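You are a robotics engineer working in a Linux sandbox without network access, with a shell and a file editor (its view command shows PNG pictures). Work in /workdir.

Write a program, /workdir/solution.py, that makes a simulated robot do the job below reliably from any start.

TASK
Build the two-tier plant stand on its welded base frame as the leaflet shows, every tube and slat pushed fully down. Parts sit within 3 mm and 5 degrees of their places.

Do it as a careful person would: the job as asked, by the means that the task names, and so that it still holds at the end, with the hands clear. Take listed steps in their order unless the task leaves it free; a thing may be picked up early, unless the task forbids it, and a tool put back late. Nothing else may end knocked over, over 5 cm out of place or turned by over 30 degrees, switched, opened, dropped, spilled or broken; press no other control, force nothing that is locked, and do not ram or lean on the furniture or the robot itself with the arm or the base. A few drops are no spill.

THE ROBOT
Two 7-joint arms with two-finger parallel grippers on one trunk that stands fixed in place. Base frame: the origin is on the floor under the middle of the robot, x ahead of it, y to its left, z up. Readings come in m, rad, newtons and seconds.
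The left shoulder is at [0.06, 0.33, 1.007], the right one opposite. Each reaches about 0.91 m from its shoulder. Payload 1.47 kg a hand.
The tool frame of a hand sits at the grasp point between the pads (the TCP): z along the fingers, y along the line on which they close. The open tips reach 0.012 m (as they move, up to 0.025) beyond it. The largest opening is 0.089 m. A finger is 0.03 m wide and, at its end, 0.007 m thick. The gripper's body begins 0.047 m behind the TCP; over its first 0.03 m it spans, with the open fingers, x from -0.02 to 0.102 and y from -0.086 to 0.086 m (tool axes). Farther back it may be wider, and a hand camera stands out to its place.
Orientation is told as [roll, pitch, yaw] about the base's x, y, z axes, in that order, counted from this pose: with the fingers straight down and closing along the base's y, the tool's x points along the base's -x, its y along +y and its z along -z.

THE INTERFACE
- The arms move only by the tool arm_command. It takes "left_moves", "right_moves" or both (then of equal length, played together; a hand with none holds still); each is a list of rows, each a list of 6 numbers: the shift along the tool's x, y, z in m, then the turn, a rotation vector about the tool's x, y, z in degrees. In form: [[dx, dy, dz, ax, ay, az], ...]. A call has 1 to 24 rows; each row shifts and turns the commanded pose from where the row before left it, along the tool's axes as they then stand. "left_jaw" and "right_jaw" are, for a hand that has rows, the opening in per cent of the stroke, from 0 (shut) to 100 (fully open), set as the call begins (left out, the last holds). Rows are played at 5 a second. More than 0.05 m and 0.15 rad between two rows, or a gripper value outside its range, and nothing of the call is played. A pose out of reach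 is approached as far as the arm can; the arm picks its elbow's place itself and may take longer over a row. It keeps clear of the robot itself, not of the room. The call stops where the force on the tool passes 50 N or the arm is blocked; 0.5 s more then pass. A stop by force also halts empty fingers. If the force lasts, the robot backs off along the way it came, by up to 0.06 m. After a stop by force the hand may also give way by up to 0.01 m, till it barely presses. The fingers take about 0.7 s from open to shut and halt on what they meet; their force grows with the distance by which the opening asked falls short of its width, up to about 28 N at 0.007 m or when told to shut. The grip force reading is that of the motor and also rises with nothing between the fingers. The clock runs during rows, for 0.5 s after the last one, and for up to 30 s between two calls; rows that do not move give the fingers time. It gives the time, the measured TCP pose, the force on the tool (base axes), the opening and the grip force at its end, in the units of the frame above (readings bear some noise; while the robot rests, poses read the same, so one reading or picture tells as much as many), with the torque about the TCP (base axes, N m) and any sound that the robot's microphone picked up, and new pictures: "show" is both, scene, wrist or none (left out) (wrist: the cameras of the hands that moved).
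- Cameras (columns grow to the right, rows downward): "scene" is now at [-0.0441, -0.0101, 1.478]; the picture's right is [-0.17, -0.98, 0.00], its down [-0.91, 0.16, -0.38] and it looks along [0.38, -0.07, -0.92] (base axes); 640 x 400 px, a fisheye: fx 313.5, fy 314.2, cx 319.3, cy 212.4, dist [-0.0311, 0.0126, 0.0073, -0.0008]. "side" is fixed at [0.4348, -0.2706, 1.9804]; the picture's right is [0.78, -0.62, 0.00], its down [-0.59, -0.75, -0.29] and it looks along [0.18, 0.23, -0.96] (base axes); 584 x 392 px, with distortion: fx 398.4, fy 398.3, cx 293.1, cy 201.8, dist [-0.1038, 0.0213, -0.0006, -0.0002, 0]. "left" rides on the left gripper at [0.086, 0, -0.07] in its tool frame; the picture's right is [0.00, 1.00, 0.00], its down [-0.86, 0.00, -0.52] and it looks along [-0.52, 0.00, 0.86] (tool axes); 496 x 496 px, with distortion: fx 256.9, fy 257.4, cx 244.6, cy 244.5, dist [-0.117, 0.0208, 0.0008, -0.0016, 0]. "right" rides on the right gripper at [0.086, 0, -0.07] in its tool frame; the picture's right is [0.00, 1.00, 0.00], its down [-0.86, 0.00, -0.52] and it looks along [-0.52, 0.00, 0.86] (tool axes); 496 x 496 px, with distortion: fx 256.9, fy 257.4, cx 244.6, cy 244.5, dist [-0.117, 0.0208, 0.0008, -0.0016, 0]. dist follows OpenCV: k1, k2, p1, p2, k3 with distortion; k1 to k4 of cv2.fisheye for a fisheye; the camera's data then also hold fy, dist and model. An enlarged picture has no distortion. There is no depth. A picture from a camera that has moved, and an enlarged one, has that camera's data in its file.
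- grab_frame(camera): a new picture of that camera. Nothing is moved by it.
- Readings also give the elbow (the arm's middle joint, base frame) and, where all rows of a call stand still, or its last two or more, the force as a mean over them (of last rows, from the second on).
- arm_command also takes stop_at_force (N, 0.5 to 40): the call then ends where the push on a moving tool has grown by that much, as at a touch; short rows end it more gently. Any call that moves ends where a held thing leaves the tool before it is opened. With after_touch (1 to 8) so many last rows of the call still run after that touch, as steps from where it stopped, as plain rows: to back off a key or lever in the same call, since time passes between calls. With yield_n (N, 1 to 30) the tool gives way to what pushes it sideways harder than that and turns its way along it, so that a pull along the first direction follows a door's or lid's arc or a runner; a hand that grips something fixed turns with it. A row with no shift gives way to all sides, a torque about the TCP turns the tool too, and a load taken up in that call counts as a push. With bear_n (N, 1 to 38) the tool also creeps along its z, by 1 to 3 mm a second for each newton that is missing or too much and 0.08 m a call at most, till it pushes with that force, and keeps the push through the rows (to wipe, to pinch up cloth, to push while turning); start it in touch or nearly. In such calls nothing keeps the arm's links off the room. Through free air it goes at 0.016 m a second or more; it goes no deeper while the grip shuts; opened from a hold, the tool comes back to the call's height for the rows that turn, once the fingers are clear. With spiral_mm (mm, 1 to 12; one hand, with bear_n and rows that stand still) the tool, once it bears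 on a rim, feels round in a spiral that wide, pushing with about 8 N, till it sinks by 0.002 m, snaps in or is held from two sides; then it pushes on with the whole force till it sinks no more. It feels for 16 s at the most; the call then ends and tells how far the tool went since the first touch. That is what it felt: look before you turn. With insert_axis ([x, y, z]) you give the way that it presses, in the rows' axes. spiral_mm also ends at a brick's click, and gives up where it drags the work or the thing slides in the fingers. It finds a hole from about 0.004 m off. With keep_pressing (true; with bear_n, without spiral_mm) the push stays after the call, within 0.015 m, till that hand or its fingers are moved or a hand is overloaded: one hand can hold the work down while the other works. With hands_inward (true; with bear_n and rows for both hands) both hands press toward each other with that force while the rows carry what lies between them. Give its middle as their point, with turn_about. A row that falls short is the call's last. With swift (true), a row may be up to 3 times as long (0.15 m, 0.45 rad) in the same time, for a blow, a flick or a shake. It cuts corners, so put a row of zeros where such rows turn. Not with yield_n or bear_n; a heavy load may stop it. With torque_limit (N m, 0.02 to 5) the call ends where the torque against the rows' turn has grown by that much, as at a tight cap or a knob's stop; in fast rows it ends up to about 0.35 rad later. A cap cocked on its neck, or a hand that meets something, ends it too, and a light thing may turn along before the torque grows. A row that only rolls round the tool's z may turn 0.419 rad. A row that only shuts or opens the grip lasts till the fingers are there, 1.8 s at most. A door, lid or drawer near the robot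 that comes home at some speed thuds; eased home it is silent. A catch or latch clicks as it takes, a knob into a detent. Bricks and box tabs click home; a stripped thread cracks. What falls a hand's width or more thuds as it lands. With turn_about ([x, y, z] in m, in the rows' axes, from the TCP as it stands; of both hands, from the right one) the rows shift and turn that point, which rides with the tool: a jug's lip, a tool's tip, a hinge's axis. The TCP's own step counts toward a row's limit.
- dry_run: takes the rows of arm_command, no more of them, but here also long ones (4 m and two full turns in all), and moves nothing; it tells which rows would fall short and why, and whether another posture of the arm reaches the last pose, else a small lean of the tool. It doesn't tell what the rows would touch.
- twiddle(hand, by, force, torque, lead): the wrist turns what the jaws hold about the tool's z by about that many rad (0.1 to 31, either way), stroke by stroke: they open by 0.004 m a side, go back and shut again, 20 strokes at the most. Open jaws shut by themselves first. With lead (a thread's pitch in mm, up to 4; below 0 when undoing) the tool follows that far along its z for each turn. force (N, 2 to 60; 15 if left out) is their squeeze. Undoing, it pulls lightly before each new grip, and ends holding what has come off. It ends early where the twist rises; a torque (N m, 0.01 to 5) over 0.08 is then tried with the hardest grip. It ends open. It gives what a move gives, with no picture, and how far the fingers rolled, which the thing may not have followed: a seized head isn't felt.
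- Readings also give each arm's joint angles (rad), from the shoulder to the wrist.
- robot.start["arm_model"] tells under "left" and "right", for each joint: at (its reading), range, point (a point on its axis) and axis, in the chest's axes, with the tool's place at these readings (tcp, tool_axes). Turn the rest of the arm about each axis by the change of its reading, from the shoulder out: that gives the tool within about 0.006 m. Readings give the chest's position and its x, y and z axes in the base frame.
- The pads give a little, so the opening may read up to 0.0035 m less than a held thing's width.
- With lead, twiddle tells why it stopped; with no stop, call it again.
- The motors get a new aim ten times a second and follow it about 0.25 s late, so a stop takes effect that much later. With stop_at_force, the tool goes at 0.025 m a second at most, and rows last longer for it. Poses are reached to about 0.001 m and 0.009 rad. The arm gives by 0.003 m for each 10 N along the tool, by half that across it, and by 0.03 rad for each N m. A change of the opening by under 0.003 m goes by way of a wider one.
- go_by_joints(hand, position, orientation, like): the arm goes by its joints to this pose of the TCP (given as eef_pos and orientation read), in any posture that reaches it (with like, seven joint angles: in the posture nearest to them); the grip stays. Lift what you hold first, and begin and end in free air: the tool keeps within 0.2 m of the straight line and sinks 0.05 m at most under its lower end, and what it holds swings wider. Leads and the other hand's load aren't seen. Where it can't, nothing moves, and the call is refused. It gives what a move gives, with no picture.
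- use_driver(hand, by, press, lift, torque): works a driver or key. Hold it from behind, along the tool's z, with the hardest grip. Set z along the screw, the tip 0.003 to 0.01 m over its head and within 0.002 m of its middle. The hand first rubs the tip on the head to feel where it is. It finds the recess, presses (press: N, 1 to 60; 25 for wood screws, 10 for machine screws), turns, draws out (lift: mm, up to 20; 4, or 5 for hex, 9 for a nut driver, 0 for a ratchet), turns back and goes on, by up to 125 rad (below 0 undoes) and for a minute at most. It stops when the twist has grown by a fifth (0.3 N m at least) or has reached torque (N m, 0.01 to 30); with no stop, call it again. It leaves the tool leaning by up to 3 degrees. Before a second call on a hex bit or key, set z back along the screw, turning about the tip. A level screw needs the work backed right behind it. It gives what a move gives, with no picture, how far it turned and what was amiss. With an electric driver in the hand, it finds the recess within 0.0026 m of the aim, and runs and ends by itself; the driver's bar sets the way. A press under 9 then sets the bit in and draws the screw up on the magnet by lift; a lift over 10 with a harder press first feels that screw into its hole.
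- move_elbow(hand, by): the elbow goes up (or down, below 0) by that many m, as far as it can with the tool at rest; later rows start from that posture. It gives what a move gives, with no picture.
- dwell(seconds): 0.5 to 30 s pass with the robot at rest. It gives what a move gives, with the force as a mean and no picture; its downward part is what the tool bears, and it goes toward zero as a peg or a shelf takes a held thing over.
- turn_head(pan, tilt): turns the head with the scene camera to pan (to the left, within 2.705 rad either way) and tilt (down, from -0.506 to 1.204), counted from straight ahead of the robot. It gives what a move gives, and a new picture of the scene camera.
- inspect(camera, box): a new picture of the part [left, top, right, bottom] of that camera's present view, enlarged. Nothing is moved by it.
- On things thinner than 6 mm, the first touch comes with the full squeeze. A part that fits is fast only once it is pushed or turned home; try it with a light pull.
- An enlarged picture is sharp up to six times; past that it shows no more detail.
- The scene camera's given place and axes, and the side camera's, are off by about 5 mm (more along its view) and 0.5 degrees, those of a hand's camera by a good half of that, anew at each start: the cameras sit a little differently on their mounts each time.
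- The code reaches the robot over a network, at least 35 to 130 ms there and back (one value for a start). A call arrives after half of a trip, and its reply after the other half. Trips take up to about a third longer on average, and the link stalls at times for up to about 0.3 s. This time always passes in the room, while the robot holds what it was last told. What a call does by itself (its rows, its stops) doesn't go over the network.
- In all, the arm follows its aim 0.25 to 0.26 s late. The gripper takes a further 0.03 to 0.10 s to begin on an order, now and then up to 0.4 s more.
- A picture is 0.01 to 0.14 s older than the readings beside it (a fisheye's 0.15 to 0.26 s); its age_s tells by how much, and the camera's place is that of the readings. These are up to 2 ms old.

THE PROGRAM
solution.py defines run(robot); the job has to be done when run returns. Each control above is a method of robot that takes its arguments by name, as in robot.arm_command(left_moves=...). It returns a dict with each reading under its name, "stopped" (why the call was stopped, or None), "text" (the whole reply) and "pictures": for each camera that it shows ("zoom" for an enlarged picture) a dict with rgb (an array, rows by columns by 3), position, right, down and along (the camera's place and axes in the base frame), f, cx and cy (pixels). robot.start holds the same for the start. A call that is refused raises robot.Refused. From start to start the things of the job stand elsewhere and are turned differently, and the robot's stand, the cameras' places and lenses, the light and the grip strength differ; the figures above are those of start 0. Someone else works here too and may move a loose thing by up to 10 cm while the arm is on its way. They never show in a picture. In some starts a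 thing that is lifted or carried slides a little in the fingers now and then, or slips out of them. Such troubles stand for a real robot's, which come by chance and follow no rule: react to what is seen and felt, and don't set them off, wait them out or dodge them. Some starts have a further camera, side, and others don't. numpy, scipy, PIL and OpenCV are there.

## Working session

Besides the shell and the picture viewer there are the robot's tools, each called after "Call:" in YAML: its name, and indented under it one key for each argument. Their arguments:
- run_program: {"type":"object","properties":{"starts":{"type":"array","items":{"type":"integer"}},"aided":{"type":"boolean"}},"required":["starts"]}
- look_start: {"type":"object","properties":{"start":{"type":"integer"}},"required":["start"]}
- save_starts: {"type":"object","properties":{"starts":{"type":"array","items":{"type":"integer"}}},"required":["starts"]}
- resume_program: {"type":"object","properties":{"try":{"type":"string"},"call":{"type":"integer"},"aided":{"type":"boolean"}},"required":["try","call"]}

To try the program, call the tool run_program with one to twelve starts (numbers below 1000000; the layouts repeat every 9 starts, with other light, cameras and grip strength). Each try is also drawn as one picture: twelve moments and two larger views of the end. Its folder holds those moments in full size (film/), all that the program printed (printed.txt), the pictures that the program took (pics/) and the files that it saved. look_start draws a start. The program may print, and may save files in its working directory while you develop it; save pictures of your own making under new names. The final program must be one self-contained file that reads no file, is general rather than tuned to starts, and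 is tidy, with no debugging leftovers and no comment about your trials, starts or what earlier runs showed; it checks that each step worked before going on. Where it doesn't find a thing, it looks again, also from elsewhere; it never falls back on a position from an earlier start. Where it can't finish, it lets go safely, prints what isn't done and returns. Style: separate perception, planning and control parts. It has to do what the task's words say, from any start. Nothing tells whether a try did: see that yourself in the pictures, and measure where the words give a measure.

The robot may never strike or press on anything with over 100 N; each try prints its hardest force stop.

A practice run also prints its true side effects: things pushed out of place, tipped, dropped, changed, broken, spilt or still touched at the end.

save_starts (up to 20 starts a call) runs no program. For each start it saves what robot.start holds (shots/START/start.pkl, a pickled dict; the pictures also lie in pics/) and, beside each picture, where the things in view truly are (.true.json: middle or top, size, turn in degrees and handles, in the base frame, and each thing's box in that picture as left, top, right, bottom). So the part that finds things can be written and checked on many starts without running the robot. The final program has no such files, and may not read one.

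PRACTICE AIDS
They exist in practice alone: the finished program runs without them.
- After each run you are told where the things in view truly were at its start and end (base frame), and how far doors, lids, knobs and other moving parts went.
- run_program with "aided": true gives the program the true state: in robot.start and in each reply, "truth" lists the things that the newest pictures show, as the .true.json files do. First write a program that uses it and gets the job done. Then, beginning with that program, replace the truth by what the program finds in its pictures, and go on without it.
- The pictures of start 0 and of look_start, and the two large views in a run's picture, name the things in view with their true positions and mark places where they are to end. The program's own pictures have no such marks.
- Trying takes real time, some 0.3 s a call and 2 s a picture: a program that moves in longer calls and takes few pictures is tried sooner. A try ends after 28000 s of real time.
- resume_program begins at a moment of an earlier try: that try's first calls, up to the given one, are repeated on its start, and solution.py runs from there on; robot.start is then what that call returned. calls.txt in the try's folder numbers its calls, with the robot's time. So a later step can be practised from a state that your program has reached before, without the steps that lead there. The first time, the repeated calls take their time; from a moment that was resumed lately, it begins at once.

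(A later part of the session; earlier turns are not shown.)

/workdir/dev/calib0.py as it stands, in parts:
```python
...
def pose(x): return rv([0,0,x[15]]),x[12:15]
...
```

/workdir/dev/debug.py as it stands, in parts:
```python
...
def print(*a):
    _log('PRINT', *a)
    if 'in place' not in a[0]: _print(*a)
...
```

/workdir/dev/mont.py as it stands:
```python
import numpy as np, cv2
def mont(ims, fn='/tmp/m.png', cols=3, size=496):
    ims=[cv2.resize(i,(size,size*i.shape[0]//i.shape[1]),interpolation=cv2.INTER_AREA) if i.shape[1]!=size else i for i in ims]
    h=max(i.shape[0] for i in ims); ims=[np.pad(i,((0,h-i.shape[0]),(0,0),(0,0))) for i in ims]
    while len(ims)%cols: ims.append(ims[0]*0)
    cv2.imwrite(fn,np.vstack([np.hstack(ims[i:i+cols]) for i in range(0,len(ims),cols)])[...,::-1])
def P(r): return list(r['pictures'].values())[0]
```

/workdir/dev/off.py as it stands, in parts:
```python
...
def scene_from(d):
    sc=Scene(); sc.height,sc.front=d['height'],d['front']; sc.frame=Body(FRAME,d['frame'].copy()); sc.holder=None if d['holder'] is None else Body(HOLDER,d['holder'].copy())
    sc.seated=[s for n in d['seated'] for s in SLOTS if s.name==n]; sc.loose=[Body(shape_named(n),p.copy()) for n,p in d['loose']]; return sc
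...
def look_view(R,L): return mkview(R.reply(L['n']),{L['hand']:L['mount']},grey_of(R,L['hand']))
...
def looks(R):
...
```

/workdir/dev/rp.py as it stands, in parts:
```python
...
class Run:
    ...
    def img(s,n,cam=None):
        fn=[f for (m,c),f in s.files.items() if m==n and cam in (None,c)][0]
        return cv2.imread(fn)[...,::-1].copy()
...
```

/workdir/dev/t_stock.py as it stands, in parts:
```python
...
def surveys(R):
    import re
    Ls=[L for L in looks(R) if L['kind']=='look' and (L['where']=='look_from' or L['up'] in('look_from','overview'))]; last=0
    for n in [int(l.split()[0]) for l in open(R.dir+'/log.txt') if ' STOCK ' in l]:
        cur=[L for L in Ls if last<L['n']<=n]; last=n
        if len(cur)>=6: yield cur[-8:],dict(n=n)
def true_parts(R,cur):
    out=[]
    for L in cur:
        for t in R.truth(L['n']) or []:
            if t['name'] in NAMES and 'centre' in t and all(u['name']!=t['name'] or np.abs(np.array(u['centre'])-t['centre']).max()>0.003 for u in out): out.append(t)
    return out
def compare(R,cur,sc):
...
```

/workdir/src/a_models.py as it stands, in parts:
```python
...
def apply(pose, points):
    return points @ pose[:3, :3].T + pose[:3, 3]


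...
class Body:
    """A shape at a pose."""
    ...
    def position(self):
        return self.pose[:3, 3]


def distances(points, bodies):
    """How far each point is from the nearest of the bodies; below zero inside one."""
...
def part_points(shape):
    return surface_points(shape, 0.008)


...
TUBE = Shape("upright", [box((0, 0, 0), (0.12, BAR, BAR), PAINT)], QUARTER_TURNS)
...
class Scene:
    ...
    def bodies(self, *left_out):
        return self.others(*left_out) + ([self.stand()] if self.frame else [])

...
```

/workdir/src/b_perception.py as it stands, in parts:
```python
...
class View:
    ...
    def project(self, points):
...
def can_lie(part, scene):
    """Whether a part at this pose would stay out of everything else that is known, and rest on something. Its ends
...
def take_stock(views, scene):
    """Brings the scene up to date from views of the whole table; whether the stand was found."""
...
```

```bash
cd /workdir && cat dev/t_miss.py dev/t_stock.py dev/off.py dev/x_drop.py dev/debug.py dev/build.sh dev/ed.py
```

```text
"""Why a part was missed: candidates tried, and the best fit near its true place. usage: RUN:n ..."""
import sys; sys.path.insert(0,'/workdir/dev')
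from t_stock import *
def near_truth(t,views,sc):
    sh=NAMES[t['name']]; best=None; c=t['centre']; tilt=t.get('tilt',0)
    if sh is TUBE: G=[shift(*c)@turn(Z,y)@turn(Y,tilt-90)@turn(X,r) for y in range(0,360,15) for r in ((0,30,60) if tilt<80 else (0,))]
    else: G=[shift(*c)@turn(Z,t['yaw']+(90 if sh is RAIL else 0))@turn(ax,s*tilt)@shift(z=0.006*(sh is RAIL)) for ax in (X,Y) for s in (1,-1)]
    if sh is TUBE:
        ps=[(fit(Body(sh,g),views[::2],sc.bodies(),ADRIFT/2,g),g) for g in G[::(3 if tilt<80 else 1)]]; g0=max(ps,key=lambda p:p[0].support)[0].pose
        G=[g0@turn(X,r) for r in range(0,90,15)]
    fs=[fit(Body(sh,g),views,sc.bodies(),ADRIFT/2,g) for g in G]
    return max(fs,key=lambda f:f.quality)
if __name__=='__main__':
  for a in sys.argv[1:]:
    name,n=a.split(':'); R=Run(name); cur,S=[s for s in surveys(R) if s[1]['n']==int(n)][0]
    sc=scene_from(cur[-1]['scene']); views=[look_view(R,L) for L in cur]; log=[]
    bm,idf=sol.best_match,sol.identify
    def b2(*a): r=bm(*a); log.append([a[0].name,r[0],r[1]]); return r
    def i2(sh,p,lv,*a): r=idf(sh,p,lv,*a); log[-1]+= [lv,r,can_lie(Body(sh,r.pose),sc)]; return r
    sol.best_match,sol.identify=b2,i2; take_stock(views,sc); sol.best_match,sol.identify=bm,idf
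    print('==',a)
    for l in log:
        if len(l)>3: print('  ',l[0],'L' if l[3] else 'F',(l[1][:3,3]*1000).round(),(l[1][:3,0]*10).round(),'s%.2f'%l[2],'->',(l[4].pose[:3,3]*1000).round(),'q%.2f m%.2f n%d'%l[4][1:4],l[5])
    for m in compare(R,cur,sc):
        if 'MISSED' in m:
            t=[t for t in true_parts(R,cur) if str(t['centre']) in m][0]; f=near_truth(t,views,sc); B=Body(NAMES[t['name']],f.pose)
            print(m,'| near truth',(f.pose[:3,3]*1000).round(),(f.pose[:3,0]*10).round(),'q%.2f m%.2f n%d'%f[1:4],can_lie(B,sc))
            ims=[]
            for v in views:
                c=(v.project(f.pose[:3,3])*2).astype(int)
                im=np.pad(draw(v,[B],sc.bodies(),2),((900,900),(900,900),(0,0))); c=np.clip(c,-500,1500)+900; ims.append(im[c[1]-170:c[1]+170,c[0]-190:c[0]+190])
            cv2.imwrite('/tmp/miss_%s_%s.png'%(name,n),np.vstack([np.hstack(ims[i:i+4]) for i in (0,4)])[...,::-1])
"""Reruns take_stock on the recorded surveys and compares with the truth. usage: t_stock.py RUN[:n] ..."""
import sys,re; sys.path.insert(0,'/workdir/dev')
from rp import *
from off import *
NAMES={'wooden slat':SLAT,'upright tube':TUBE,'top rail':RAIL}
def surveys(R):
    import re
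    Ls=[L for L in looks(R) if L['kind']=='look' and (L['where']=='look_from' or L['up'] in('look_from','overview'))]; last=0
    for n in [int(l.split()[0]) for l in open(R.dir+'/log.txt') if ' STOCK ' in l]:
        cur=[L for L in Ls if last<L['n']<=n]; last=n
        if len(cur)>=6: yield cur[-8:],dict(n=n)
def true_parts(R,cur):
    out=[]
    for L in cur:
        for t in R.truth(L['n']) or []:
            if t['name'] in NAMES and 'centre' in t and all(u['name']!=t['name'] or np.abs(np.array(u['centre'])-t['centre']).max()>0.003 for u in out): out.append(t)
    return out
def compare(R,cur,sc):
    have=[(b.shape,b.position,b) for b in sc.loose]+[(s.shape,(sc.frame.pose@s.pose)[:3,3],None) for s in sc.seated]; msg=[]
    for t in true_parts(R,cur):
        sh=NAMES[t['name']]; c=np.array(t['centre'])
        def centre(h): return h[1] if sh is not RAIL else h[1]-0.006*(h[2].pose[:3,2] if h[2] else Z)
        m=[h for h in have if h[0] is sh and np.linalg.norm(centre(h)-c)<0.012]
        if m:
            have=[h for h in have if h is not m[0]]; e=np.linalg.norm(centre(m[0])-c)
            if e>0.004 or (t.get('tilt',0)%180>2): msg.append('%s e%.0f tilt%s'%(sh.name,e*1000,t.get('tilt')))
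        elif c[2]>0.7: msg.append('MISSED %s %s %s %s'%(sh.name,t['centre'],t['yaw'],t.get('tilt')))
    return msg+['GHOST %s %s'%(h[0].name,h[1].round(3)) for h in have if h[2]]
if __name__=='__main__':
  for a in sys.argv[1:]:
    name,*ns=a.split(':'); R=Run(name); last=None
    for cur,S in surveys(R):
        if cur[-1]['scene']['frame'] is None or not np.any(cur[-1]['mount']) or (ns and str(S['n']) not in ns): continue
        key=str(sorted(t['centre'] for t in true_parts(R,cur)))
        if key==last and not ns: continue
        last=key
        sc=scene_from(cur[-1]['scene']); views=[look_view(R,L) for L in cur]
        t=time.process_time(); ok=take_stock(views,sc)
        print(name,S['n'],ok,'%.0fs'%(time.process_time()-t),compare(R,cur,sc),flush=True)
        pickle.dump(dict(height=sc.height,front=sc.front,frame=sc.frame.pose,holder=sc.holder.pose,seated=[s.name for s in sc.seated],loose=[(b.shape.name,b.pose) for b in sc.loose]),open('/tmp/scenes/%s_%d.pkl'%(name,S['n']),'wb'))
import sys, pickle, time; sys.path.insert(0,'/workdir/dev')
import sol; from sol import *
from mont import mont, P
np.set_printoptions(precision=2,suppress=True,linewidth=170)
def toolpose(r,h):
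    T=shift(*r[h+'_eef_pos']); T[:3,:3]=Rotation.from_euler('xyz',r[h+'_orientation']).as_matrix()@np.diag([-1.,1,-1]); return T
def mkview(r,mounts=None,grey=None):
    h=[k for k in r['pictures'] if k in('left','right')][0]
    return View(h,r['pictures'][h],toolpose(r,h),r[h+'_grip_width'],np.zeros(6) if mounts is None else mounts[h],colour_cast(r['pictures'][h]['rgb']) if grey is None else grey)
def draw(view,bodies,others=(),scale=2,crop=None):
    b=view.red-view.warmth; im=np.clip(np.dstack([view.red,(view.red+b)/2,b]),0,255).astype(np.uint8)
    im=cv2.resize(im,None,fx=scale,fy=scale,interpolation=cv2.INTER_CUBIC)
    for B in bodies:
        oth=[o for o in list(others)+list(bodies) if o is not B]
        E=edge_points(B.shape); pts=visible_edges(B,E,view,oth)[0]
        if not len(pts): continue
        off=np.arange(-2.5,2.6,.5); c,s,k=edge_profiles(B,E,[view],oth,B.pose,off); f,v=nearest_edges(c,off)
        for uv,ok in zip(view.project(pts),v&(np.abs(f)<1)):
            cv2.circle(im,tuple(int(t) for t in np.rint(((uv+.5)*scale-.5)*16)),16,(0,255,0) if ok else (255,0,0),-1,cv2.LINE_AA,4)
    return im
def truthbodies(T):
    out=[]
    for t in T:
        c=np.array(t.get('centre',[0,0,0]))
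        if t['name']=='wooden slat': out.append(Body(SLAT,shift(c[0],c[1],0.7475)@turn(Z,t['yaw'])))
        if t['name']=='upright tube': out.append(Body(TUBE,shift(*c)@turn(Z,t['yaw']+90)@turn(Y,-90)))
        if t['name']=='top rail': out.append(Body(RAIL,shift(c[0],c[1],0.782)@turn(Z,t['yaw']+90)))
    return out
def shape_named(n): return {s.name:s for s in (SLAT,TUBE,RAIL)}[n]
def scene_from(d):
    sc=Scene(); sc.height,sc.front=d['height'],d['front']; sc.frame=Body(FRAME,d['frame'].copy()); sc.holder=None if d['holder'] is None else Body(HOLDER,d['holder'].copy())
    sc.seated=[s for n in d['seated'] for s in SLOTS if s.name==n]; sc.loose=[Body(shape_named(n),p.copy()) for n,p in d['loose']]; return sc
def grey_of(R,h): return colour_cast(R.img(min(n for n,c in R.files if c==h and n>0),h))
def look_view(R,L): return mkview(R.reply(L['n']),{L['hand']:L['mount']},grey_of(R,L['hand']))
def tw(P,Q,tool):
    w=twist_of(inverse(tool)@P@inverse(Q)@tool); return np.r_[w[:3]*1000,w[3:]/DEGREE].round(1)

def looks(R):
    import os
    fn=R.dir+'/looks.pkl'
    if not os.path.exists(fn): return [dict(L,kind='look') for L in pickle.load(open('/tmp/looks_%s.pkl'%os.path.basename(R.dir),'rb'))]
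    out=[]
    with open(fn,'rb') as f:
        while True:
            try: out.append(pickle.load(f))
            except EOFError: return out
def look_at(R,n): return [L for L in looks(R) if L['kind']=='look' and L['n']==n][0]


# dev only: lets go of parts on purpose, to exercise the recovery
import os as _os
_rng = np.random.default_rng(int.from_bytes(_os.urandom(4), 'little'))
_DROPS = {'slat': (7, 1), 'upright': (4, 1), 'top rail': (2, 1)}
_doomed = {k: set(_rng.choice(np.arange(1, n + 1), m, replace=False)) for k, (n, m) in _DROPS.items()}; _carries = {k: 0 for k in _DROPS}
_travel = Builder.travel
def _dropping_travel(self, arm, goal, load=None):
    if load:
        name = load.shape.name; _carries[name] += 1
        if _carries[name] in _doomed[name]:
            poses = [arm.tool] + [leg.goal for leg in self.planner.route(arm.hand, arm.joints, arm.tool, goal, arm.opening, load)]
            lengths = np.r_[0, np.cumsum([gap(a, b)[0] + 0.1 * gap(a, b)[1] for a, b in zip(poses, poses[1:])])]
            f = _rng.uniform(-0.15, 1.1); s = float(np.clip(f, 0, 0.999)) * lengths[-1]; i = np.searchsorted(lengths, s, 'right') - 1
            for p in poses[1:i + 1]: arm.move(p)
            g = (s - lengths[i]) / (lengths[i + 1] - lengths[i]); arm.move(between(poses[i], poses[i + 1], g))
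            width, arm.held_width = arm.held_width, None
            rest = twist_of(inverse(arm.tool) @ between(poses[i], poses[i + 1], min(g + 0.03 / (lengths[i + 1] - lengths[i]), 1))) / [1, 1, 1, DEGREE, DEGREE, DEGREE] / 4
            arm.note(arm.command([rest.tolist()] * 4, width + 0.004)); arm.note(arm.command([arm.STILL] * 3))
            _log('DROP', name, 'at %.2f' % f, _show(arm.tool)[:3])
            raise Setback('test drop')
    return _travel(self, arm, goal, load)
Builder.travel = _dropping_travel


# ---- development recorder (not part of the final program)
import pickle as _pickle, time as _time, traceback as _tb
np.set_printoptions(precision=1, suppress=True, linewidth=200)
_LOG = None
_NOW = [0, 0.0]
def _log(*a):
    _LOG.write('%4d %6.1f ' % tuple(_NOW) + ' '.join(str(x) for x in a) + '\n'); _LOG.flush()
def _show(P, Q=None):
    if Q is None: return np.r_[P[:3, 3] * 1000, twist_of(P)[3:] / DEGREE]
    return np.r_[(P[:3, 3] - Q[:3, 3]) * 1000, twist_of(P @ inverse(Q))[3:] / DEGREE]
def _o(T): return (round(np.degrees(np.arctan2(T[1, 0], T[0, 0]))), round(np.degrees(np.arccos(np.clip(-T[2, 2], -1, 1)))), round(np.degrees(np.arcsin(np.clip(T[2, 1], -1, 1)))))
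class _Rec:
    def __init__(s, robot):
        s._r = robot; s.start = robot.start; s.Refused = robot.Refused; s._f = open('rec.pkl', 'wb'); s._put('start', {}, robot.start)
    def _put(s, name, kw, r):
        if isinstance(r, dict): r = dict(r, pictures={k: {a: b for a, b in p.items() if a != 'rgb'} for k, p in r.get('pictures', {}).items()})
        _pickle.dump((name, kw, r), s._f); s._f.flush()
    def __getattr__(s, name):
        def call(**kw):
            try: r = getattr(s._r, name)(**kw)
            except s.Refused as e:
                s._put(name, kw, str(e)); _NOW[0] += 1; _log('REFUSED', name, str(e)[:200]); raise
            s._put(name, kw, r); _NOW[0] += 1; _NOW[1] = r.get('time', _NOW[1])
            extra = [l for l in r['text'].split('\n') if any(w in l for w in ('sound', 'heard', 'thud', 'click', 'leant', 'out of reach', 'spiral', 'felt'))]
            if r['stopped'] or extra: _log('  reply', name, {k: v for k, v in kw.items() if not k.endswith('moves')} if name == 'arm_command' else '', (r['stopped'] or '')[:90], [x[:160] for x in extra if x[:20] not in (r['stopped'] or '')], r.get('left_force'), r.get('right_force'))
            return r
        return call
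def _wrap(owner, name, after):
    old = owner[name] if isinstance(owner, dict) else getattr(owner, name)
    def new(*a, **k):
        t = _time.process_time(); r = old(*a, **k); after(r, _time.process_time() - t, *a); return r
    if isinstance(owner, dict): owner[name] = new
    else: setattr(owner, name, new)
_G = globals()
_wrap(_G, 'take_stock', lambda r, t, v, sc: _log('STOCK', r, '%.1fs' % t, 'frame', _show(sc.frame.pose), 'holder', sc.holder and _show(sc.holder.pose)[[0, 1, 5]], 'seated', len(sc.seated), ''.join('\n                 %s %s x%s z%s' % (b.shape.name, b.position * 1000, np.round(b.pose[:3, 0] * 10), np.round(b.pose[:3, 2] * 10)) for b in sc.loose)))
_wrap(_G, 'calibrate', lambda r, t, *a: _log('CALIB', r and (r[0]['left'] * 1000, r[0]['right'] * 1000, _show(r[1]))))
_wrap(_G, 'identify', lambda r, t, sh, p, lv, *a: _log('  ident', sh.name, lv, _show(p), '->', _show(r.pose), 'q%.2f' % r.quality) if not lv or r.quality < 0.8 else None)
_wrap(_G, 'fit_in_hand', lambda r, t, b, v, sc: _log('  inhand', b.shape.name, (lambda w: np.r_[w[:3] * 1000, w[3:] / DEGREE])(twist_of(inverse(v.tool) @ r.pose @ inverse(b.pose) @ v.tool)), 'q%.2f m%.2f' % (r.quality, r.missed), np.sqrt(np.diag(r.covariance))[[0, 2, 4]] * [1000, 1000, 57]))
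_wrap(_G, 'update_stand', lambda r, t, v, sc, *a: _log('  stand', 'q%.2f m%.2f' % (r.quality, r.missed), _show(sc.frame.pose)[[0, 1, 5]]))
_wrap(_G, 'misplacement', lambda r, t, slot, v, sc: _log('  placed?', slot.name, _show(r[0].pose, sc.frame.pose @ slot.pose), 'q%.2f m%.2f e%.1f' % (r[0].quality, r[0].missed, r[1] * 1000)) if slot in sc.seated or r[0].quality > 0.5 else None)
_wrap(Planner, 'next_move', lambda m, t, *a: _log('MOVE', ('DRAG', m.hand, m.part.shape.name, m.part.position * 1000, _o(m.tool), m.way * 1000) if isinstance(m, Drag) else m and (m.hand, m.part.shape.name, m.part.position * 1000, _o(m.pick.tool), float(m.pick.opening), '->', m.target.slot.name if m.target.slot else m.target.pose[:3, 3] * 1000, _o(m.target.pose @ m.grasp.pose), round(m.grasp.cost, 2)), '%.1fs' % t))
_wrap(Builder, 'seat', lambda r, t, b, arm, load, tg: _log('  seat', r, _show(arm.tool @ load.pose, tg.pose)))
_wrap(Arm, 'feel_down', lambda r, t, *a: _log('  SPIRAL'))
_wrap(Arm, 'swing', lambda r, t, arm, g, q: _log('  swing', arm.hand, r, np.round(arm.joints, 1), np.round(q, 1)) if np.abs(arm.joints - q).max() > 0.5 else None)
import sys as _sys
_B = []
_wrap(Builder, '__init__', lambda r, t, b, *a: _B.append(b))
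def _plain(sc): return dict(height=sc.height, front=sc.front, frame=sc.frame and sc.frame.pose.copy(), holder=sc.holder.pose.copy() if sc.holder else None, seated=[s.name for s in sc.seated], loose=[(b.shape.name, b.pose.copy()) for b in sc.loose])
def _dump(kind, **k):
    with open('looks.pkl', 'ab') as f: _pickle.dump(dict(k, kind=kind, n=_NOW[0], scene=_plain(_B[0].scene)), f)
def _looked(r, t, arm):
    f = _sys._getframe(2); load = f.f_locals.get('load')
    _dump('look', hand=arm.hand, mount=arm.mount, where=f.f_code.co_name, up=f.f_back.f_code.co_name, load=load and (load.shape.name, load.pose.copy()))
_wrap(Arm, 'look', _looked)
_wrap(_G, 'take_stock', lambda r, t, *a: _dump('stock', mounts={h: a.mount for h, a in _B[0].arms.items()}))
_print, _run = print, run
def print(*a):
    _log('PRINT', *a)
    if 'in place' not in a[0]: _print(*a)
def run(robot):
    global _LOG
    _LOG = open('log.txt', 'w')
    try: _run(_Rec(robot))
    except Exception:
        _log(_tb.format_exc()); raise
    finally: _log('cpu', _time.process_time())
def _routed(r, t, pl, hand, joints, start, goal, opening, load=None):
    if load: _log('  route', [(np.round(l.goal[:3, 3] * 1000).astype(int).tolist(), l.posture is not None) for l in r], '%.1fs' % t)
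_wrap(Planner, 'route', _routed)
#!/bin/sh
cd /workdir
cat src/[a-e]_*.py > /tmp/sol.py
cp /tmp/sol.py dev/sol.py
if [ "$1" = debug ]; then cat /tmp/sol.py dev/debug.py $2 > solution.py; elif [ "$1" = final ]; then cp /tmp/sol.py solution.py; fi
A,B,C,D,E=['/workdir/src/%s.py'%n for n in('a_models','b_perception','c_planning','d_control','e_job')]
def sub(fn,a,b):
    s=open(fn).read(); assert s.count(a)==1,(fn,s.count(a),a); open(fn,'w').write(s.replace(a,b))
def span(fn,a,b,new):
    """replaces from a up to (not including) b; b None = end of file"""
    s=open(fn).read(); assert s.count(a)==1,(fn,s.count(a),a); i=s.index(a); j=len(s) if b is None else s.index(b,i+1); open(fn,'w').write(s[:i]+new+s[j:])
```

```bash
cd /workdir && export OMP_NUM_THREADS=1 OPENBLAS_NUM_THREADS=1 && dev/build.sh && cat > /tmp/cl.py <<'E'
import sys; sys.path.insert(0,'/workdir/dev')
from t_stock import *
name,n=sys.argv[1].split(':'); R=Run(name); cur,S=[s for s in surveys(R) if s[1]['n']==int(n)][0]
sc=scene_from(cur[-1]['scene']); views=[look_view(R,L) for L in cur]
old=sol.can_lie
def cl(part,scene):
    r=old(part,scene)
    points, core = part_points(part.shape), np.linspace(X, -X, 20) * (part.shape.half[0] - 0.03)
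    points = points[np.abs(points[:, 1:]).max(1) >= part.shape.half[1:].min()]
    room = distances(apply(part.pose, points), scene.bodies())
    t=points[room<0.005,0]
    print(part.shape.name,(part.position*1000).round(),part.pose[:3,0].round(2),r,'room %.1f core %.1f'%(room.min()*1000,distances(apply(part.pose, core), scene.bodies()).min()*1000),len(t) and (t.min(),t.max()))
    return r
sol.can_lie=cl
take_stock(views,sc); print(compare(R,cur,sc)); print([t for t in true_parts(R,cur) if t['name']=='upright tube'])
E
python /tmp/cl.py 012_start16:228
```

```text
upright [654.  38. 789.] [ 0.05  1.   -0.  ] False room -4.5 core 9.4 (np.float64(-0.06), np.float64(0.06))
upright [875. 546. 816.] [-0.26  0.6  -0.76] False room 22.2 core 50.9 0
upright [719. 545. 818.] [-0.25  0.6  -0.76] False room 24.2 core 55.1 0
upright [822. 550. 811.] [-0.28  0.59 -0.75] False room 17.3 core 48.3 0
upright [905. 551. 809.] [-0.26  0.59 -0.76] False room 14.8 core 45.8 0
upright [719. 545. 818.] [-0.25  0.6  -0.76] False room 24.2 core 55.1 0
upright [875. 546. 816.] [-0.26  0.6  -0.76] False room 22.2 core 50.9 0
upright [822. 550. 811.] [-0.28  0.59 -0.75] False room 17.3 core 48.3 0
upright [905. 551. 809.] [-0.26  0.59 -0.76] False room 14.8 core 45.8 0
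upright [654.  38. 789.] [ 0.05  1.   -0.  ] False room -4.5 core 9.4 (np.float64(-0.06), np.float64(0.06))
['MISSED upright [0.653, 0.038, 0.789] -159.0 90']
[{'name': 'upright tube', 'centre': [0.653, 0.038, 0.789], 'size': [0.02, 0.02, 0.12], 'yaw': -159.0, 'tilt': 90, 'foot_top_z': [0.779, 0.799]}, {'name': 'upright tube', 'centre': [0.545, -0.246, 0.808], 'size': [0.02, 0.02, 0.12], 'yaw': -94.0, 'tilt': 0, 'foot_top_z': [0.748, 0.868]}, {'name': 'upright tube', 'centre': [0.601, -0.186, 0.808], 'size': [0.02, 0.02, 0.12], 'yaw': -94.0, 'tilt': 0, 'foot_top_z': [0.748, 0.868]}, {'name': 'upright tube', 'centre': [0.597, -0.25, 0.808], 'size': [0.02, 0.02, 0.12], 'yaw': -94.0, 'tilt': 0, 'foot_top_z': [0.748, 0.868]}]
```

```bash
cd /workdir && export OMP_NUM_THREADS=1 OPENBLAS_NUM_THREADS=1 && cat > /tmp/cl2.py <<'E'
import sys; sys.path.insert(0,'/workdir/dev')
from t_stock import *
name,n=sys.argv[1].split(':'); R=Run(name); cur,S=[s for s in surveys(R) if s[1]['n']==int(n)][0]
sc=scene_from(cur[-1]['scene']); views=[look_view(R,L) for L in cur]
old=sol.fit
def f2(b,v,o,s,p=None):
    r=old(b,v,o,s,p)
    if b.shape is TUBE and abs(b.position[1])<0.15: print((b.position*1000).round(),b.pose[2,:3].round(2),'->',(r.pose[:3,3]*1000).round(),r.pose[2,:3].round(2),'q%.2f m%.2f n%d'%r[1:4],can_lie(Body(TUBE,r.pose),sc))
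    return r
sol.fit=f2
take_stock(views,sc)
E
python /tmp/cl2.py 012_start16:228
```

```text
[737. 112. 824.] [1. 0. 0.] -> [738. 112. 822.] [ 1.    0.01 -0.06] q0.15 m0.80 n56 True
[733. -88. 824.] [1. 0. 0.] -> [733. -85. 824.] [ 1. -0.  0.] q0.09 m0.83 n51 True
[577. 116. 824.] [1. 0. 0.] -> [578. 115. 824.] [ 1.   -0.01 -0.05] q0.00 m0.84 n21 True
[573. -84. 824.] [1. 0. 0.] -> [573. -83. 821.] [ 1.   -0.04  0.03] q0.15 m0.75 n41 True
[ 634. -107.  750.] [0. 0. 1.] -> [ 634. -107.  750.] [0. 0. 1.] q0.00 m0.00 n0 True
[ 634. -107.  750.] [0. 0. 1.] -> [ 633. -107.  750.] [0. 0. 1.] q0.05 m0.89 n11 False
[ 633. -107.  750.] [0. 0. 1.] -> [ 633. -105.  750.] [0. 0. 1.] q0.06 m0.86 n15 False
[750.  59. 750.] [0. 0. 1.] -> [750.  59. 750.] [0. 0. 1.] q0.00 m0.00 n0 False
[750.  59. 750.] [0. 0. 1.] -> [742.  52. 749.] [-0.  0.  1.] q0.46 m0.50 n104 False
[742.  52. 749.] [-0.  0.  1.] -> [742.  52. 749.] [-0.  0.  1.] q0.45 m0.52 n103 False
[745. -57. 750.] [0. 0. 1.] -> [745. -57. 750.] [0. 0. 1.] q0.00 m0.00 n0 False
[745. -57. 750.] [0. 0. 1.] -> [737. -40. 750.] [-0.  0.  1.] q0.23 m0.54 n67 False
[737. -40. 750.] [-0.  0.  1.] -> [737. -40. 750.] [-0.  0.  1.] q0.00 m0.00 n0 False
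[652.  32. 804.] [0.14 0.   0.99] -> [653.  38. 789.] [-0.  0.  1.] q0.00 m0.00 n99 True
[653.  38. 789.] [-0.  0.  1.] -> [653.  38. 789.] [-0.  0.  1.] q0.00 m0.00 n99 True
[652.  32. 804.] [0.14 0.5  0.86] -> [656.  37. 801.] [0.25 0.38 0.89] q0.57 m0.37 n152 False
[656.  37. 801.] [0.25 0.38 0.89] -> [656.  37. 802.] [0.25 0.38 0.89] q0.61 m0.36 n148 False
[652.  32. 804.] [0.14 0.86 0.5 ] -> [654.  38. 789.] [0.01 0.83 0.55] q0.81 m0.10 n138 False
[654.  38. 789.] [0.01 0.83 0.55] -> [654.  38. 789.] [-0.    0.83  0.55] q0.77 m0.12 n134 False
[652.  32. 798.] [0.14 0.   0.99] -> [653.  38. 789.] [-0.  0.  1.] q0.00 m0.00 n99 True
[653.  38. 789.] [-0.  0.  1.] -> [653.  38. 789.] [-0.  0.  1.] q0.00 m0.00 n99 True
[654.  38. 789.] [-0.    0.83  0.55] -> [654.  38. 789.] [-0.    0.83  0.55] q0.77 m0.12 n134 False
```

```bash
cd /workdir && cat dev/rp.py | head -50; for r in runs/012_start*; do echo == $r; grep -E "DRAG|PRINT setback|DROP" $r/log.txt | cut -c1-170 | head -24; done 2>/dev/null | head -150
```

```text
"""Offline access to a recorded try: R=Run('007_start5'); R.reply(n), R.img(n), R.replay(until) -> builder"""
import sys, pickle, glob, types, os, time; sys.path.insert(0,'/workdir/dev')
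import numpy as np, cv2
from mont import mont
np.set_printoptions(precision=2,suppress=True,linewidth=190)
class Stop(BaseException): pass
class Refused(Exception): pass
class Run:
    def __init__(s,name):
        s.dir=glob.glob('/workdir/runs/'+name)[0]; s.rec=[]
        with open(s.dir+'/rec.pkl','rb') as f:
            while True:
                try: s.rec.append(pickle.load(f))
                except EOFError: break
        # picture files in order
        s.files={}; per={}
        for fn in sorted(glob.glob(s.dir+'/pics/*.png'),key=lambda f:int(os.path.basename(f).split('_')[0])):
            per.setdefault(os.path.basename(fn)[:-4].split('_',1)[1],[]).append(fn)
        for n,(nm,kw,r) in enumerate(s.rec):
            if isinstance(r,dict):
                for cam in r['pictures']:
                    if per.get(cam): s.files[n,cam]=per[cam].pop(0)
    def pics(s,a=0,b=10**9): return [n for n,c in s.files if a<=n<=b and n]
    def img(s,n,cam=None):
        fn=[f for (m,c),f in s.files.items() if m==n and cam in (None,c)][0]
        return cv2.imread(fn)[...,::-1].copy()
    def reply(s,n):
        r=s.rec[n][2]
        if not isinstance(r,dict): return r
        return dict(r,pictures={c:dict(p,rgb=s.img(n,c)) for c,p in r['pictures'].items()})
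    def truth(s,n): return s.rec[n][2].get('truth')
    def module(s,src=None):
        text=open(src or s.dir+'/solution.py').read().split('# ---- development recorder')[0]
        m=types.ModuleType('m'); exec(compile(text,'m','exec'),m.__dict__); return m
    def replay(s,until,src=None,hook=None):
        """Runs the try's program on the recorded replies; stops before call until+1. Returns module, builder, frames."""
        m=s.module(src); run=s
        class Robot:
            start=run.reply(0); n=0
            def __getattr__(r,name):
                def call(**kw):
                    if Robot.n>=until:
                        f=sys._getframe(); Robot.frames={}
                        while f: Robot.frames.setdefault(f.f_code.co_name,dict(f.f_locals)); f=f.f_back
                        raise Stop
                    Robot.n+=1; nm,kw0,rep=run.rec[Robot.n]
                    assert nm==name,(Robot.n,nm,name)
                    if isinstance(rep,str): raise Refused(rep)
                    return run.reply(Robot.n)
                return call
== runs/012_start15
 143  244.4 DROP upright at 0.24 [ 605.8 -159.7  909.5]
 143  244.4 PRINT setback: test drop
 263  453.3 DROP top rail at 0.82 [ 662.3 -117.8  956.4]
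 263  453.3 PRINT setback: test drop
 283  483.6 MOVE ('DRAG', 'right', 'top rail', array([ 699.8, -159. ,  751. ]), (90, 30, 0), array([-80.,  10.,   0.])) 10.8s
 290  520.5 PRINT setback: the top rail couldn't be gripped where it lay, and was drawn aside
 340  632.1 PRINT setback: the right hand shut to 0 mm instead of 30 mm
 440  818.4 DROP slat at -0.15 [821.5 480.8 836.4]
 440  818.4 PRINT setback: test drop
== runs/012_start16
  55  111.0 PRINT setback: the part slipped out of the left hand
  78  152.6 PRINT setback: the fingers met something beside the slat
 150  262.1 DROP slat at -0.14 [766.2 327.3 836.8]
 150  262.1 PRINT setback: test drop
 207  360.4 DROP upright at 0.50 [660.   -2.3 907.3]
 207  360.4 PRINT setback: test drop
 333  641.3 PRINT setback: no part is to be had for upright 4
 391  786.7 PRINT setback: no part is to be had for upright 4
 444  957.6 PRINT setback: no part is to be had for upright 4
 499 1121.2 PRINT setback: no part is to be had for upright 4
== runs/012_start17
  72  142.0 PRINT setback: the part slipped out of the left hand
 105  205.3 PRINT setback: the part slipped out of the left hand
 154  295.0 PRINT setback: the fingers met something beside the slat
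 234  442.0 DROP upright at 0.75 [ 735.9 -117.4  921.5]
 234  442.0 PRINT setback: test drop
 359  654.7 DROP top rail at 0.13 [ 730.5 -233.9  898.4]
 359  654.7 PRINT setback: test drop
 379  689.8 MOVE ('DRAG', 'right', 'top rail', array([ 746.1, -198.4,  763.1]), (30, 15, 0), array([ 10., -10.,   0.])) 11.3s
 386  731.7 PRINT setback: the top rail couldn't be gripped where it lay, and was drawn aside
 470  901.1 MOVE ('DRAG', 'left', 'slat', array([773.2, 279.3, 747.2]), (0, 15, 0), array([  0., -20.,   0.])) 10.6s
 478  926.8 PRINT setback: the slat couldn't be gripped where it lay, and was drawn aside
== runs/012_start18
  76  149.9 DROP slat at 0.74 [676.5  56.4 833.2]
  76  149.9 PRINT setback: test drop
 195  358.6 DROP upright at -0.10 [ 560.2 -268.5  892.7]
 195  358.6 PRINT setback: test drop
 296  532.3 DROP top rail at 0.50 [ 706.4 -209.6  949.8]
 296  532.3 PRINT setback: test drop
 333  602.6 PRINT setback: the right hand fell short of its goal
 372  686.4 PRINT setback: the right hand fell short of its goal
 411  776.9 PRINT setback: the right hand fell short of its goal
 448  866.8 PRINT setback: the right hand fell short of its goal
 486  955.2 PRINT setback: the right hand fell short of its goal
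 524 1041.4 PRINT setback: the right hand fell short of its goal
 562 1130.6 PRINT setback: the right hand fell short of its goal
 600 1213.7 PRINT setback: the right hand fell short of its goal
 635 1298.0 PRINT setback: the part slipped out of the right hand
 673 1373.9 PRINT setback: the slat was put down, to be taken anew
 694 1410.2 MOVE ('DRAG', 'right', 'top rail', array([ 689.6, -195.1,  764.7]), (30, 15, 0), array([20.,  0.,  0.])) 12.6s
 701 1454.6 PRINT setback: the top rail couldn't be gripped where it lay, and was drawn aside
 720 1487.5 MOVE ('DRAG', 'right', 'top rail', array([ 690. , -195.1,  763.9]), (30, 15, 0), array([20.,  0.,  0.])) 14.6s
 727 1526.6 PRINT setback: the top rail couldn't be gripped where it lay, and was drawn aside
 746 1557.9 MOVE ('DRAG', 'right', 'top rail', array([ 689.8, -195.5,  764. ]), (30, 15, 0), array([20.,  0.,  0.])) 14.2s
 753 1593.0 PRINT setback: the top rail couldn't be gripped where it lay, and was drawn aside
 772 1625.9 MOVE ('DRAG', 'right', 'top rail', array([ 689.9, -195.1,  764.2]), (30, 15, 0), array([20.,  0.,  0.])) 16.6s
 779 1669.5 PRINT setback: the top rail couldn't be gripped where it lay, and was drawn aside
== runs/012_start19
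  48  103.2 PRINT setback: the slat isn't where it was
  98  190.1 PRINT setback: the part slipped out of the left hand
 134  263.4 PRINT setback: the slat was put down, to be taken anew
 172  332.1 DROP slat at 0.22 [670.4 184.6 836. ]
 172  332.1 PRINT setback: test drop
 302  545.9 DROP upright at -0.09 [ 569.5 -252.1  896.5]
 302  545.9 PRINT setback: test drop
 394  721.7 PRINT setback: the upright was put down, to be taken anew
 481  871.2 DROP top rail at 0.88 [656.6 -88.  958.7]
 481  871.2 PRINT setback: test drop
 518  945.9 PRINT setback: the right hand fell short of its goal
 541  985.2 MOVE ('DRAG', 'right', 'top rail', array([ 872.9, -138. ,  750.4]), (30, 60, 0), array([-10.,   0.,   0.])) 6.1s
 548 1015.8 PRINT setback: the top rail couldn't be gripped where it lay, and was drawn aside
 567 1049.3 MOVE ('DRAG', 'right', 'top rail', array([ 864.9, -138.9,  750.4]), (30, 45, 0), array([-10.,  20.,   0.])) 6.0s
 574 1074.3 PRINT setback: the top rail couldn't be gripped where it lay, and was drawn aside
 594 1107.3 MOVE ('DRAG', 'right', 'top rail', array([ 858.4, -120.3,  750.4]), (60, 60, 0), array([ 0., 70.,  0.])) 6.1s
 601 1141.5 PRINT setback: the top rail couldn't be gripped where it lay, and was drawn aside
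 620 1176.4 MOVE ('DRAG', 'right', 'top rail', array([859.7, -57.7, 750.2]), (60, 60, 0), array([-10.,  10.,   0.])) 3.7s
 627 1204.3 PRINT setback: the top rail couldn't be gripped where it lay, and was drawn aside
 648 1237.9 MOVE ('DRAG', 'left', 'top rail', array([852.2, -48.5, 750.2]), (0, 60, 0), array([-10.,  10.,   0.])) 4.1s
 654 1259.8 PRINT setback: the top rail couldn't be gripped where it lay, and was drawn aside
 673 1293.4 MOVE ('DRAG', 'right', 'top rail', array([849.5, -46.1, 750.5]), (0, 30, 0), array([-10.,  10.,   0.])) 4.6s
 679 1315.8 PRINT setback: the top rail couldn't be gripped where it lay, and was drawn aside
 699 1350.5 MOVE ('DRAG', 'left', 'top rail', array([842. , -36.7, 750.6]), (-30, 30, 0), array([-10.,   0.,   0.])) 4.2s
== runs/012_start20
  75  143.6 DROP slat at -0.02 [748.2 245.2 835. ]
  75  143.6 PRINT setback: test drop
 156  276.4 DROP upright at 0.85 [738.  100.3 915.8]
 156  276.4 PRINT setback: test drop
 278  480.1 DROP top rail at 0.03 [ 727.7 -212.   874.2]
 278  480.1 PRINT setback: test drop
 400  674.9 PRINT setback: the right hand shut to 0 mm instead of 30 mm
== runs/012_start21
  52  108.2 PRINT setback: the fingers met something beside the slat
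 155  273.8 PRINT setback: upright 1 doesn't look seated
 237  412.6 DROP upright at 0.62 [ 587.9 -131.   911.3]
 237  412.6 PRINT setback: test drop
 320  562.8 DROP top rail at 0.98 [650.6 -81.  959.2]
 320  562.8 PRINT setback: test drop
 378  670.9 DROP slat at 0.74 [730.6 122.3 972.5]
 378  670.9 PRINT setback: test drop
 400  704.5 MOVE ('DRAG', 'left', 'slat', array([860.5, 146.8, 748.4]), (-60, 60, 0), array([-30.,   0.,   0.])) 5.7s
 407  736.2 PRINT setback: the slat couldn't be gripped where it lay, and was drawn aside
== runs/012_start22
  75  146.6 DROP slat at -0.04 [686.2 308.6 833.1]
  75  146.6 PRINT setback: test drop
 198  347.9 DROP upright at 0.16 [ 616.9 -162.4  897.5]
 198  347.9 PRINT setback: test drop
 242  425.4 MOVE ('DRAG', 'right', 'upright', array([ 682.1, -202.5,  758. ]), (0, 15, 0), array([-80.,   0.,   0.])) 9.7s
 249  449.1 PRINT setback: the upright couldn't be gripped where it lay, and was drawn aside
 326  584.6 DROP top rail at 0.05 [ 764.3 -249.8  870.8]
 326  584.6 PRINT setback: test drop
```

```bash
cd /workdir && cat dev/t_plan.py; ls /tmp/scenes /tmp/scenes0 | head -150 | tr '\n' ' '; python - <<'E'
import sys; sys.path.insert(0,'/workdir/dev')
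from rp import *; from off import *
R=Run('012_start18')
Ls=[L for L in looks(R) if L['kind']=='look' and 674<L['n']<=694]
ims=[]
for L in Ls:
    if L['hand']=='right':
        v=look_view(R,L); c=(v.project(np.array([.69,-.2,.765]))*2).astype(int)
        im=np.pad(cv2.resize(R.img(L['n']),None,fx=2,fy=2,interpolation=cv2.INTER_CUBIC),((900,900),(900,900),(0,0))); c=np.clip(c,-500,1500)+900; ims.append(im[c[1]-200:c[1]+200,c[0]-220:c[0]+220])
cv2.imwrite('/tmp/a.png',np.vstack([np.hstack(ims[:2]),np.hstack(ims[2:4])])[...,::-1])
E
```

```text
"""Plans on saved scenes; drags are applied as pure shifts. usage: t_plan.py RUN_n ..."""
import sys; sys.path.insert(0,'/workdir/dev')
from rp import *
from off import *
def o(T): return (round(np.degrees(np.arctan2(T[1, 0], T[0, 0]))), round(np.degrees(np.arccos(np.clip(-T[2, 2], -1, 1)))), round(np.degrees(np.arcsin(np.clip(T[2, 1], -1, 1)))))
def mm(p): return np.round(p*1000).astype(int).tolist()
def simulate(pl,sc,steps=8,until=None,say=print):
    for i in range(steps):
        slots=sc.open_slots()
        if not slots: return True
        t=time.process_time(); m=pl.next_move(slots); t=time.process_time()-t
        if m is None: say('   NONE %.0fs'%t); return False
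        if isinstance(m,Drag):
            say('   drag',m.hand,m.part.shape.name,mm(m.part.position),o(m.tool),mm(m.way),'%.0fs'%t); m.part.pose=shift(*m.way)@m.part.pose
        else:
            say('   move',m.hand,m.part.shape.name,mm(m.part.position),o(m.pick.tool),'->',m.target.slot.name if m.target.slot else mm(m.target.pose[:3,3]),o(m.target.pose@m.grasp.pose),'%.0fs'%t)
            if m.target.slot:
                sc.loose.remove(m.part); sc.seated.append(m.target.slot)
                if until is None or until not in sc.loose: return True
            else:
                P=m.target.pose
                if m.part.shape is SLAT and 0.3<abs(P[2,2])<0.9: P=levelled(P,0)
                m.part.pose=lowered(Body(m.part.shape,P),sc.height)
    return False
if __name__=='__main__':
    for a in sys.argv[1:]:
        name=a.rsplit('_',1)[0]; R=Run(name); sc=scene_from(pickle.load(open('/tmp/scenes0/%s.pkl'%a,'rb')))
        print(a,len(sc.seated)); simulate(Planner(R.rec[0][2],sc),sc)
/tmp/scenes: 010_start0_121.pkl 010_start0_248.pkl 010_start0_327.pkl 010_start0_353.pkl 010_start0_394.pkl 010_start0_420.pkl 010_start0_446.pkl 010_start0_472.pkl 010_start0_498.pkl 010_start0_524.pkl 010_start0_550.pkl 010_start1_129.pkl 010_start1_208.pkl 010_start1_234.pkl 010_start1_259.pkl 010_start1_285.pkl 010_start1_311.pkl 010_start1_337.pkl 010_start1_397.pkl 010_start1_463.pkl 010_start1_565.pkl 010_start1_591.pkl 010_start1_617.pkl 010_start1_643.pkl 010_start1_669.pkl 010_start1_74.pkl 010_start2_134.pkl 010_start2_189.pkl 010_start2_223.pkl 010_start2_260.pkl 010_start2_315.pkl 010_start2_371.pkl 010_start2_425.pkl 010_start2_99.pkl 010_start3_214.pkl 010_start3_249.pkl 010_start3_291.pkl 010_start3_66.pkl 010_start4_150.pkl 010_start4_185.pkl 010_start4_219.pkl 010_start4_274.pkl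 010_start4_299.pkl 010_start4_325.pkl 010_start4_351.pkl 010_start4_376.pkl 010_start4_401.pkl 010_start4_427.pkl 010_start4_453.pkl 010_start4_477.pkl 010_start4_72.pkl 010_start5_175.pkl 010_start5_210.pkl 010_start5_267.pkl 010_start5_369.pkl 010_start5_395.pkl 010_start5_513.pkl 010_start5_577.pkl 010_start5_73.pkl 010_start6_147.pkl 010_start6_254.pkl 010_start6_354.pkl 010_start6_453.pkl 010_start6_488.pkl 010_start6_528.pkl 010_start6_90.pkl 010_start7_167.pkl 010_start7_247.pkl 010_start7_280.pkl 010_start7_375.pkl 010_start7_90.pkl  /tmp/scenes0: 010_start0_121.pkl 010_start0_248.pkl 010_start0_327.pkl 010_start0_353.pkl 010_start0_394.pkl 010_start0_420.pkl 010_start0_446.pkl 010_start0_472.pkl 010_start0_498.pkl 010_start0_524.pkl 010_start0_550.pkl 010_start1_129.pkl 010_start1_208.pkl 010_start1_234.pkl 010_start1_259.pkl 010_start1_285.pkl 010_start1_311.pkl 010_start1_337.pkl 010_start1_397.pkl 010_start1_463.pkl 010_start1_565.pkl 010_start1_591.pkl 010_start1_617.pkl 010_start1_643.pkl 010_start1_669.pkl 010_start1_74.pkl 010_start2_134.pkl 010_start2_189.pkl 010_start2_223.pkl 010_start2_260.pkl 010_start2_315.pkl 010_start2_371.pkl 010_start2_425.pkl 010_start2_99.pkl 010_start3_214.pkl 010_start3_249.pkl 010_start3_291.pkl 010_start3_66.pkl 010_start4_150.pkl 010_start4_185.pkl 010_start4_219.pkl 010_start4_274.pkl 010_start4_299.pkl 010_start4_325.pkl 010_start4_351.pkl 010_start4_376.pkl 010_start4_401.pkl 010_start4_427.pkl 010_start4_453.pkl 010_start4_477.pkl 010_start4_72.pkl 010_start5_175.pkl 010_start5_210.pkl 010_start5_267.pkl 010_start5_369.pkl 010_start5_395.pkl 010_start5_513.pkl 010_start5_577.pkl 010_start5_73.pkl 010_start6_147.pkl 010_start6_254.pkl 010_start6_354.pkl 010_start6_453.pkl 010_start6_488.pkl 010_start6_528.pkl 010_start6_90.pkl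 010_start7_167.pkl 010_start7_247.pkl 010_start7_280.pkl 010_start7_375.pkl 010_start7_90.pkl 
```

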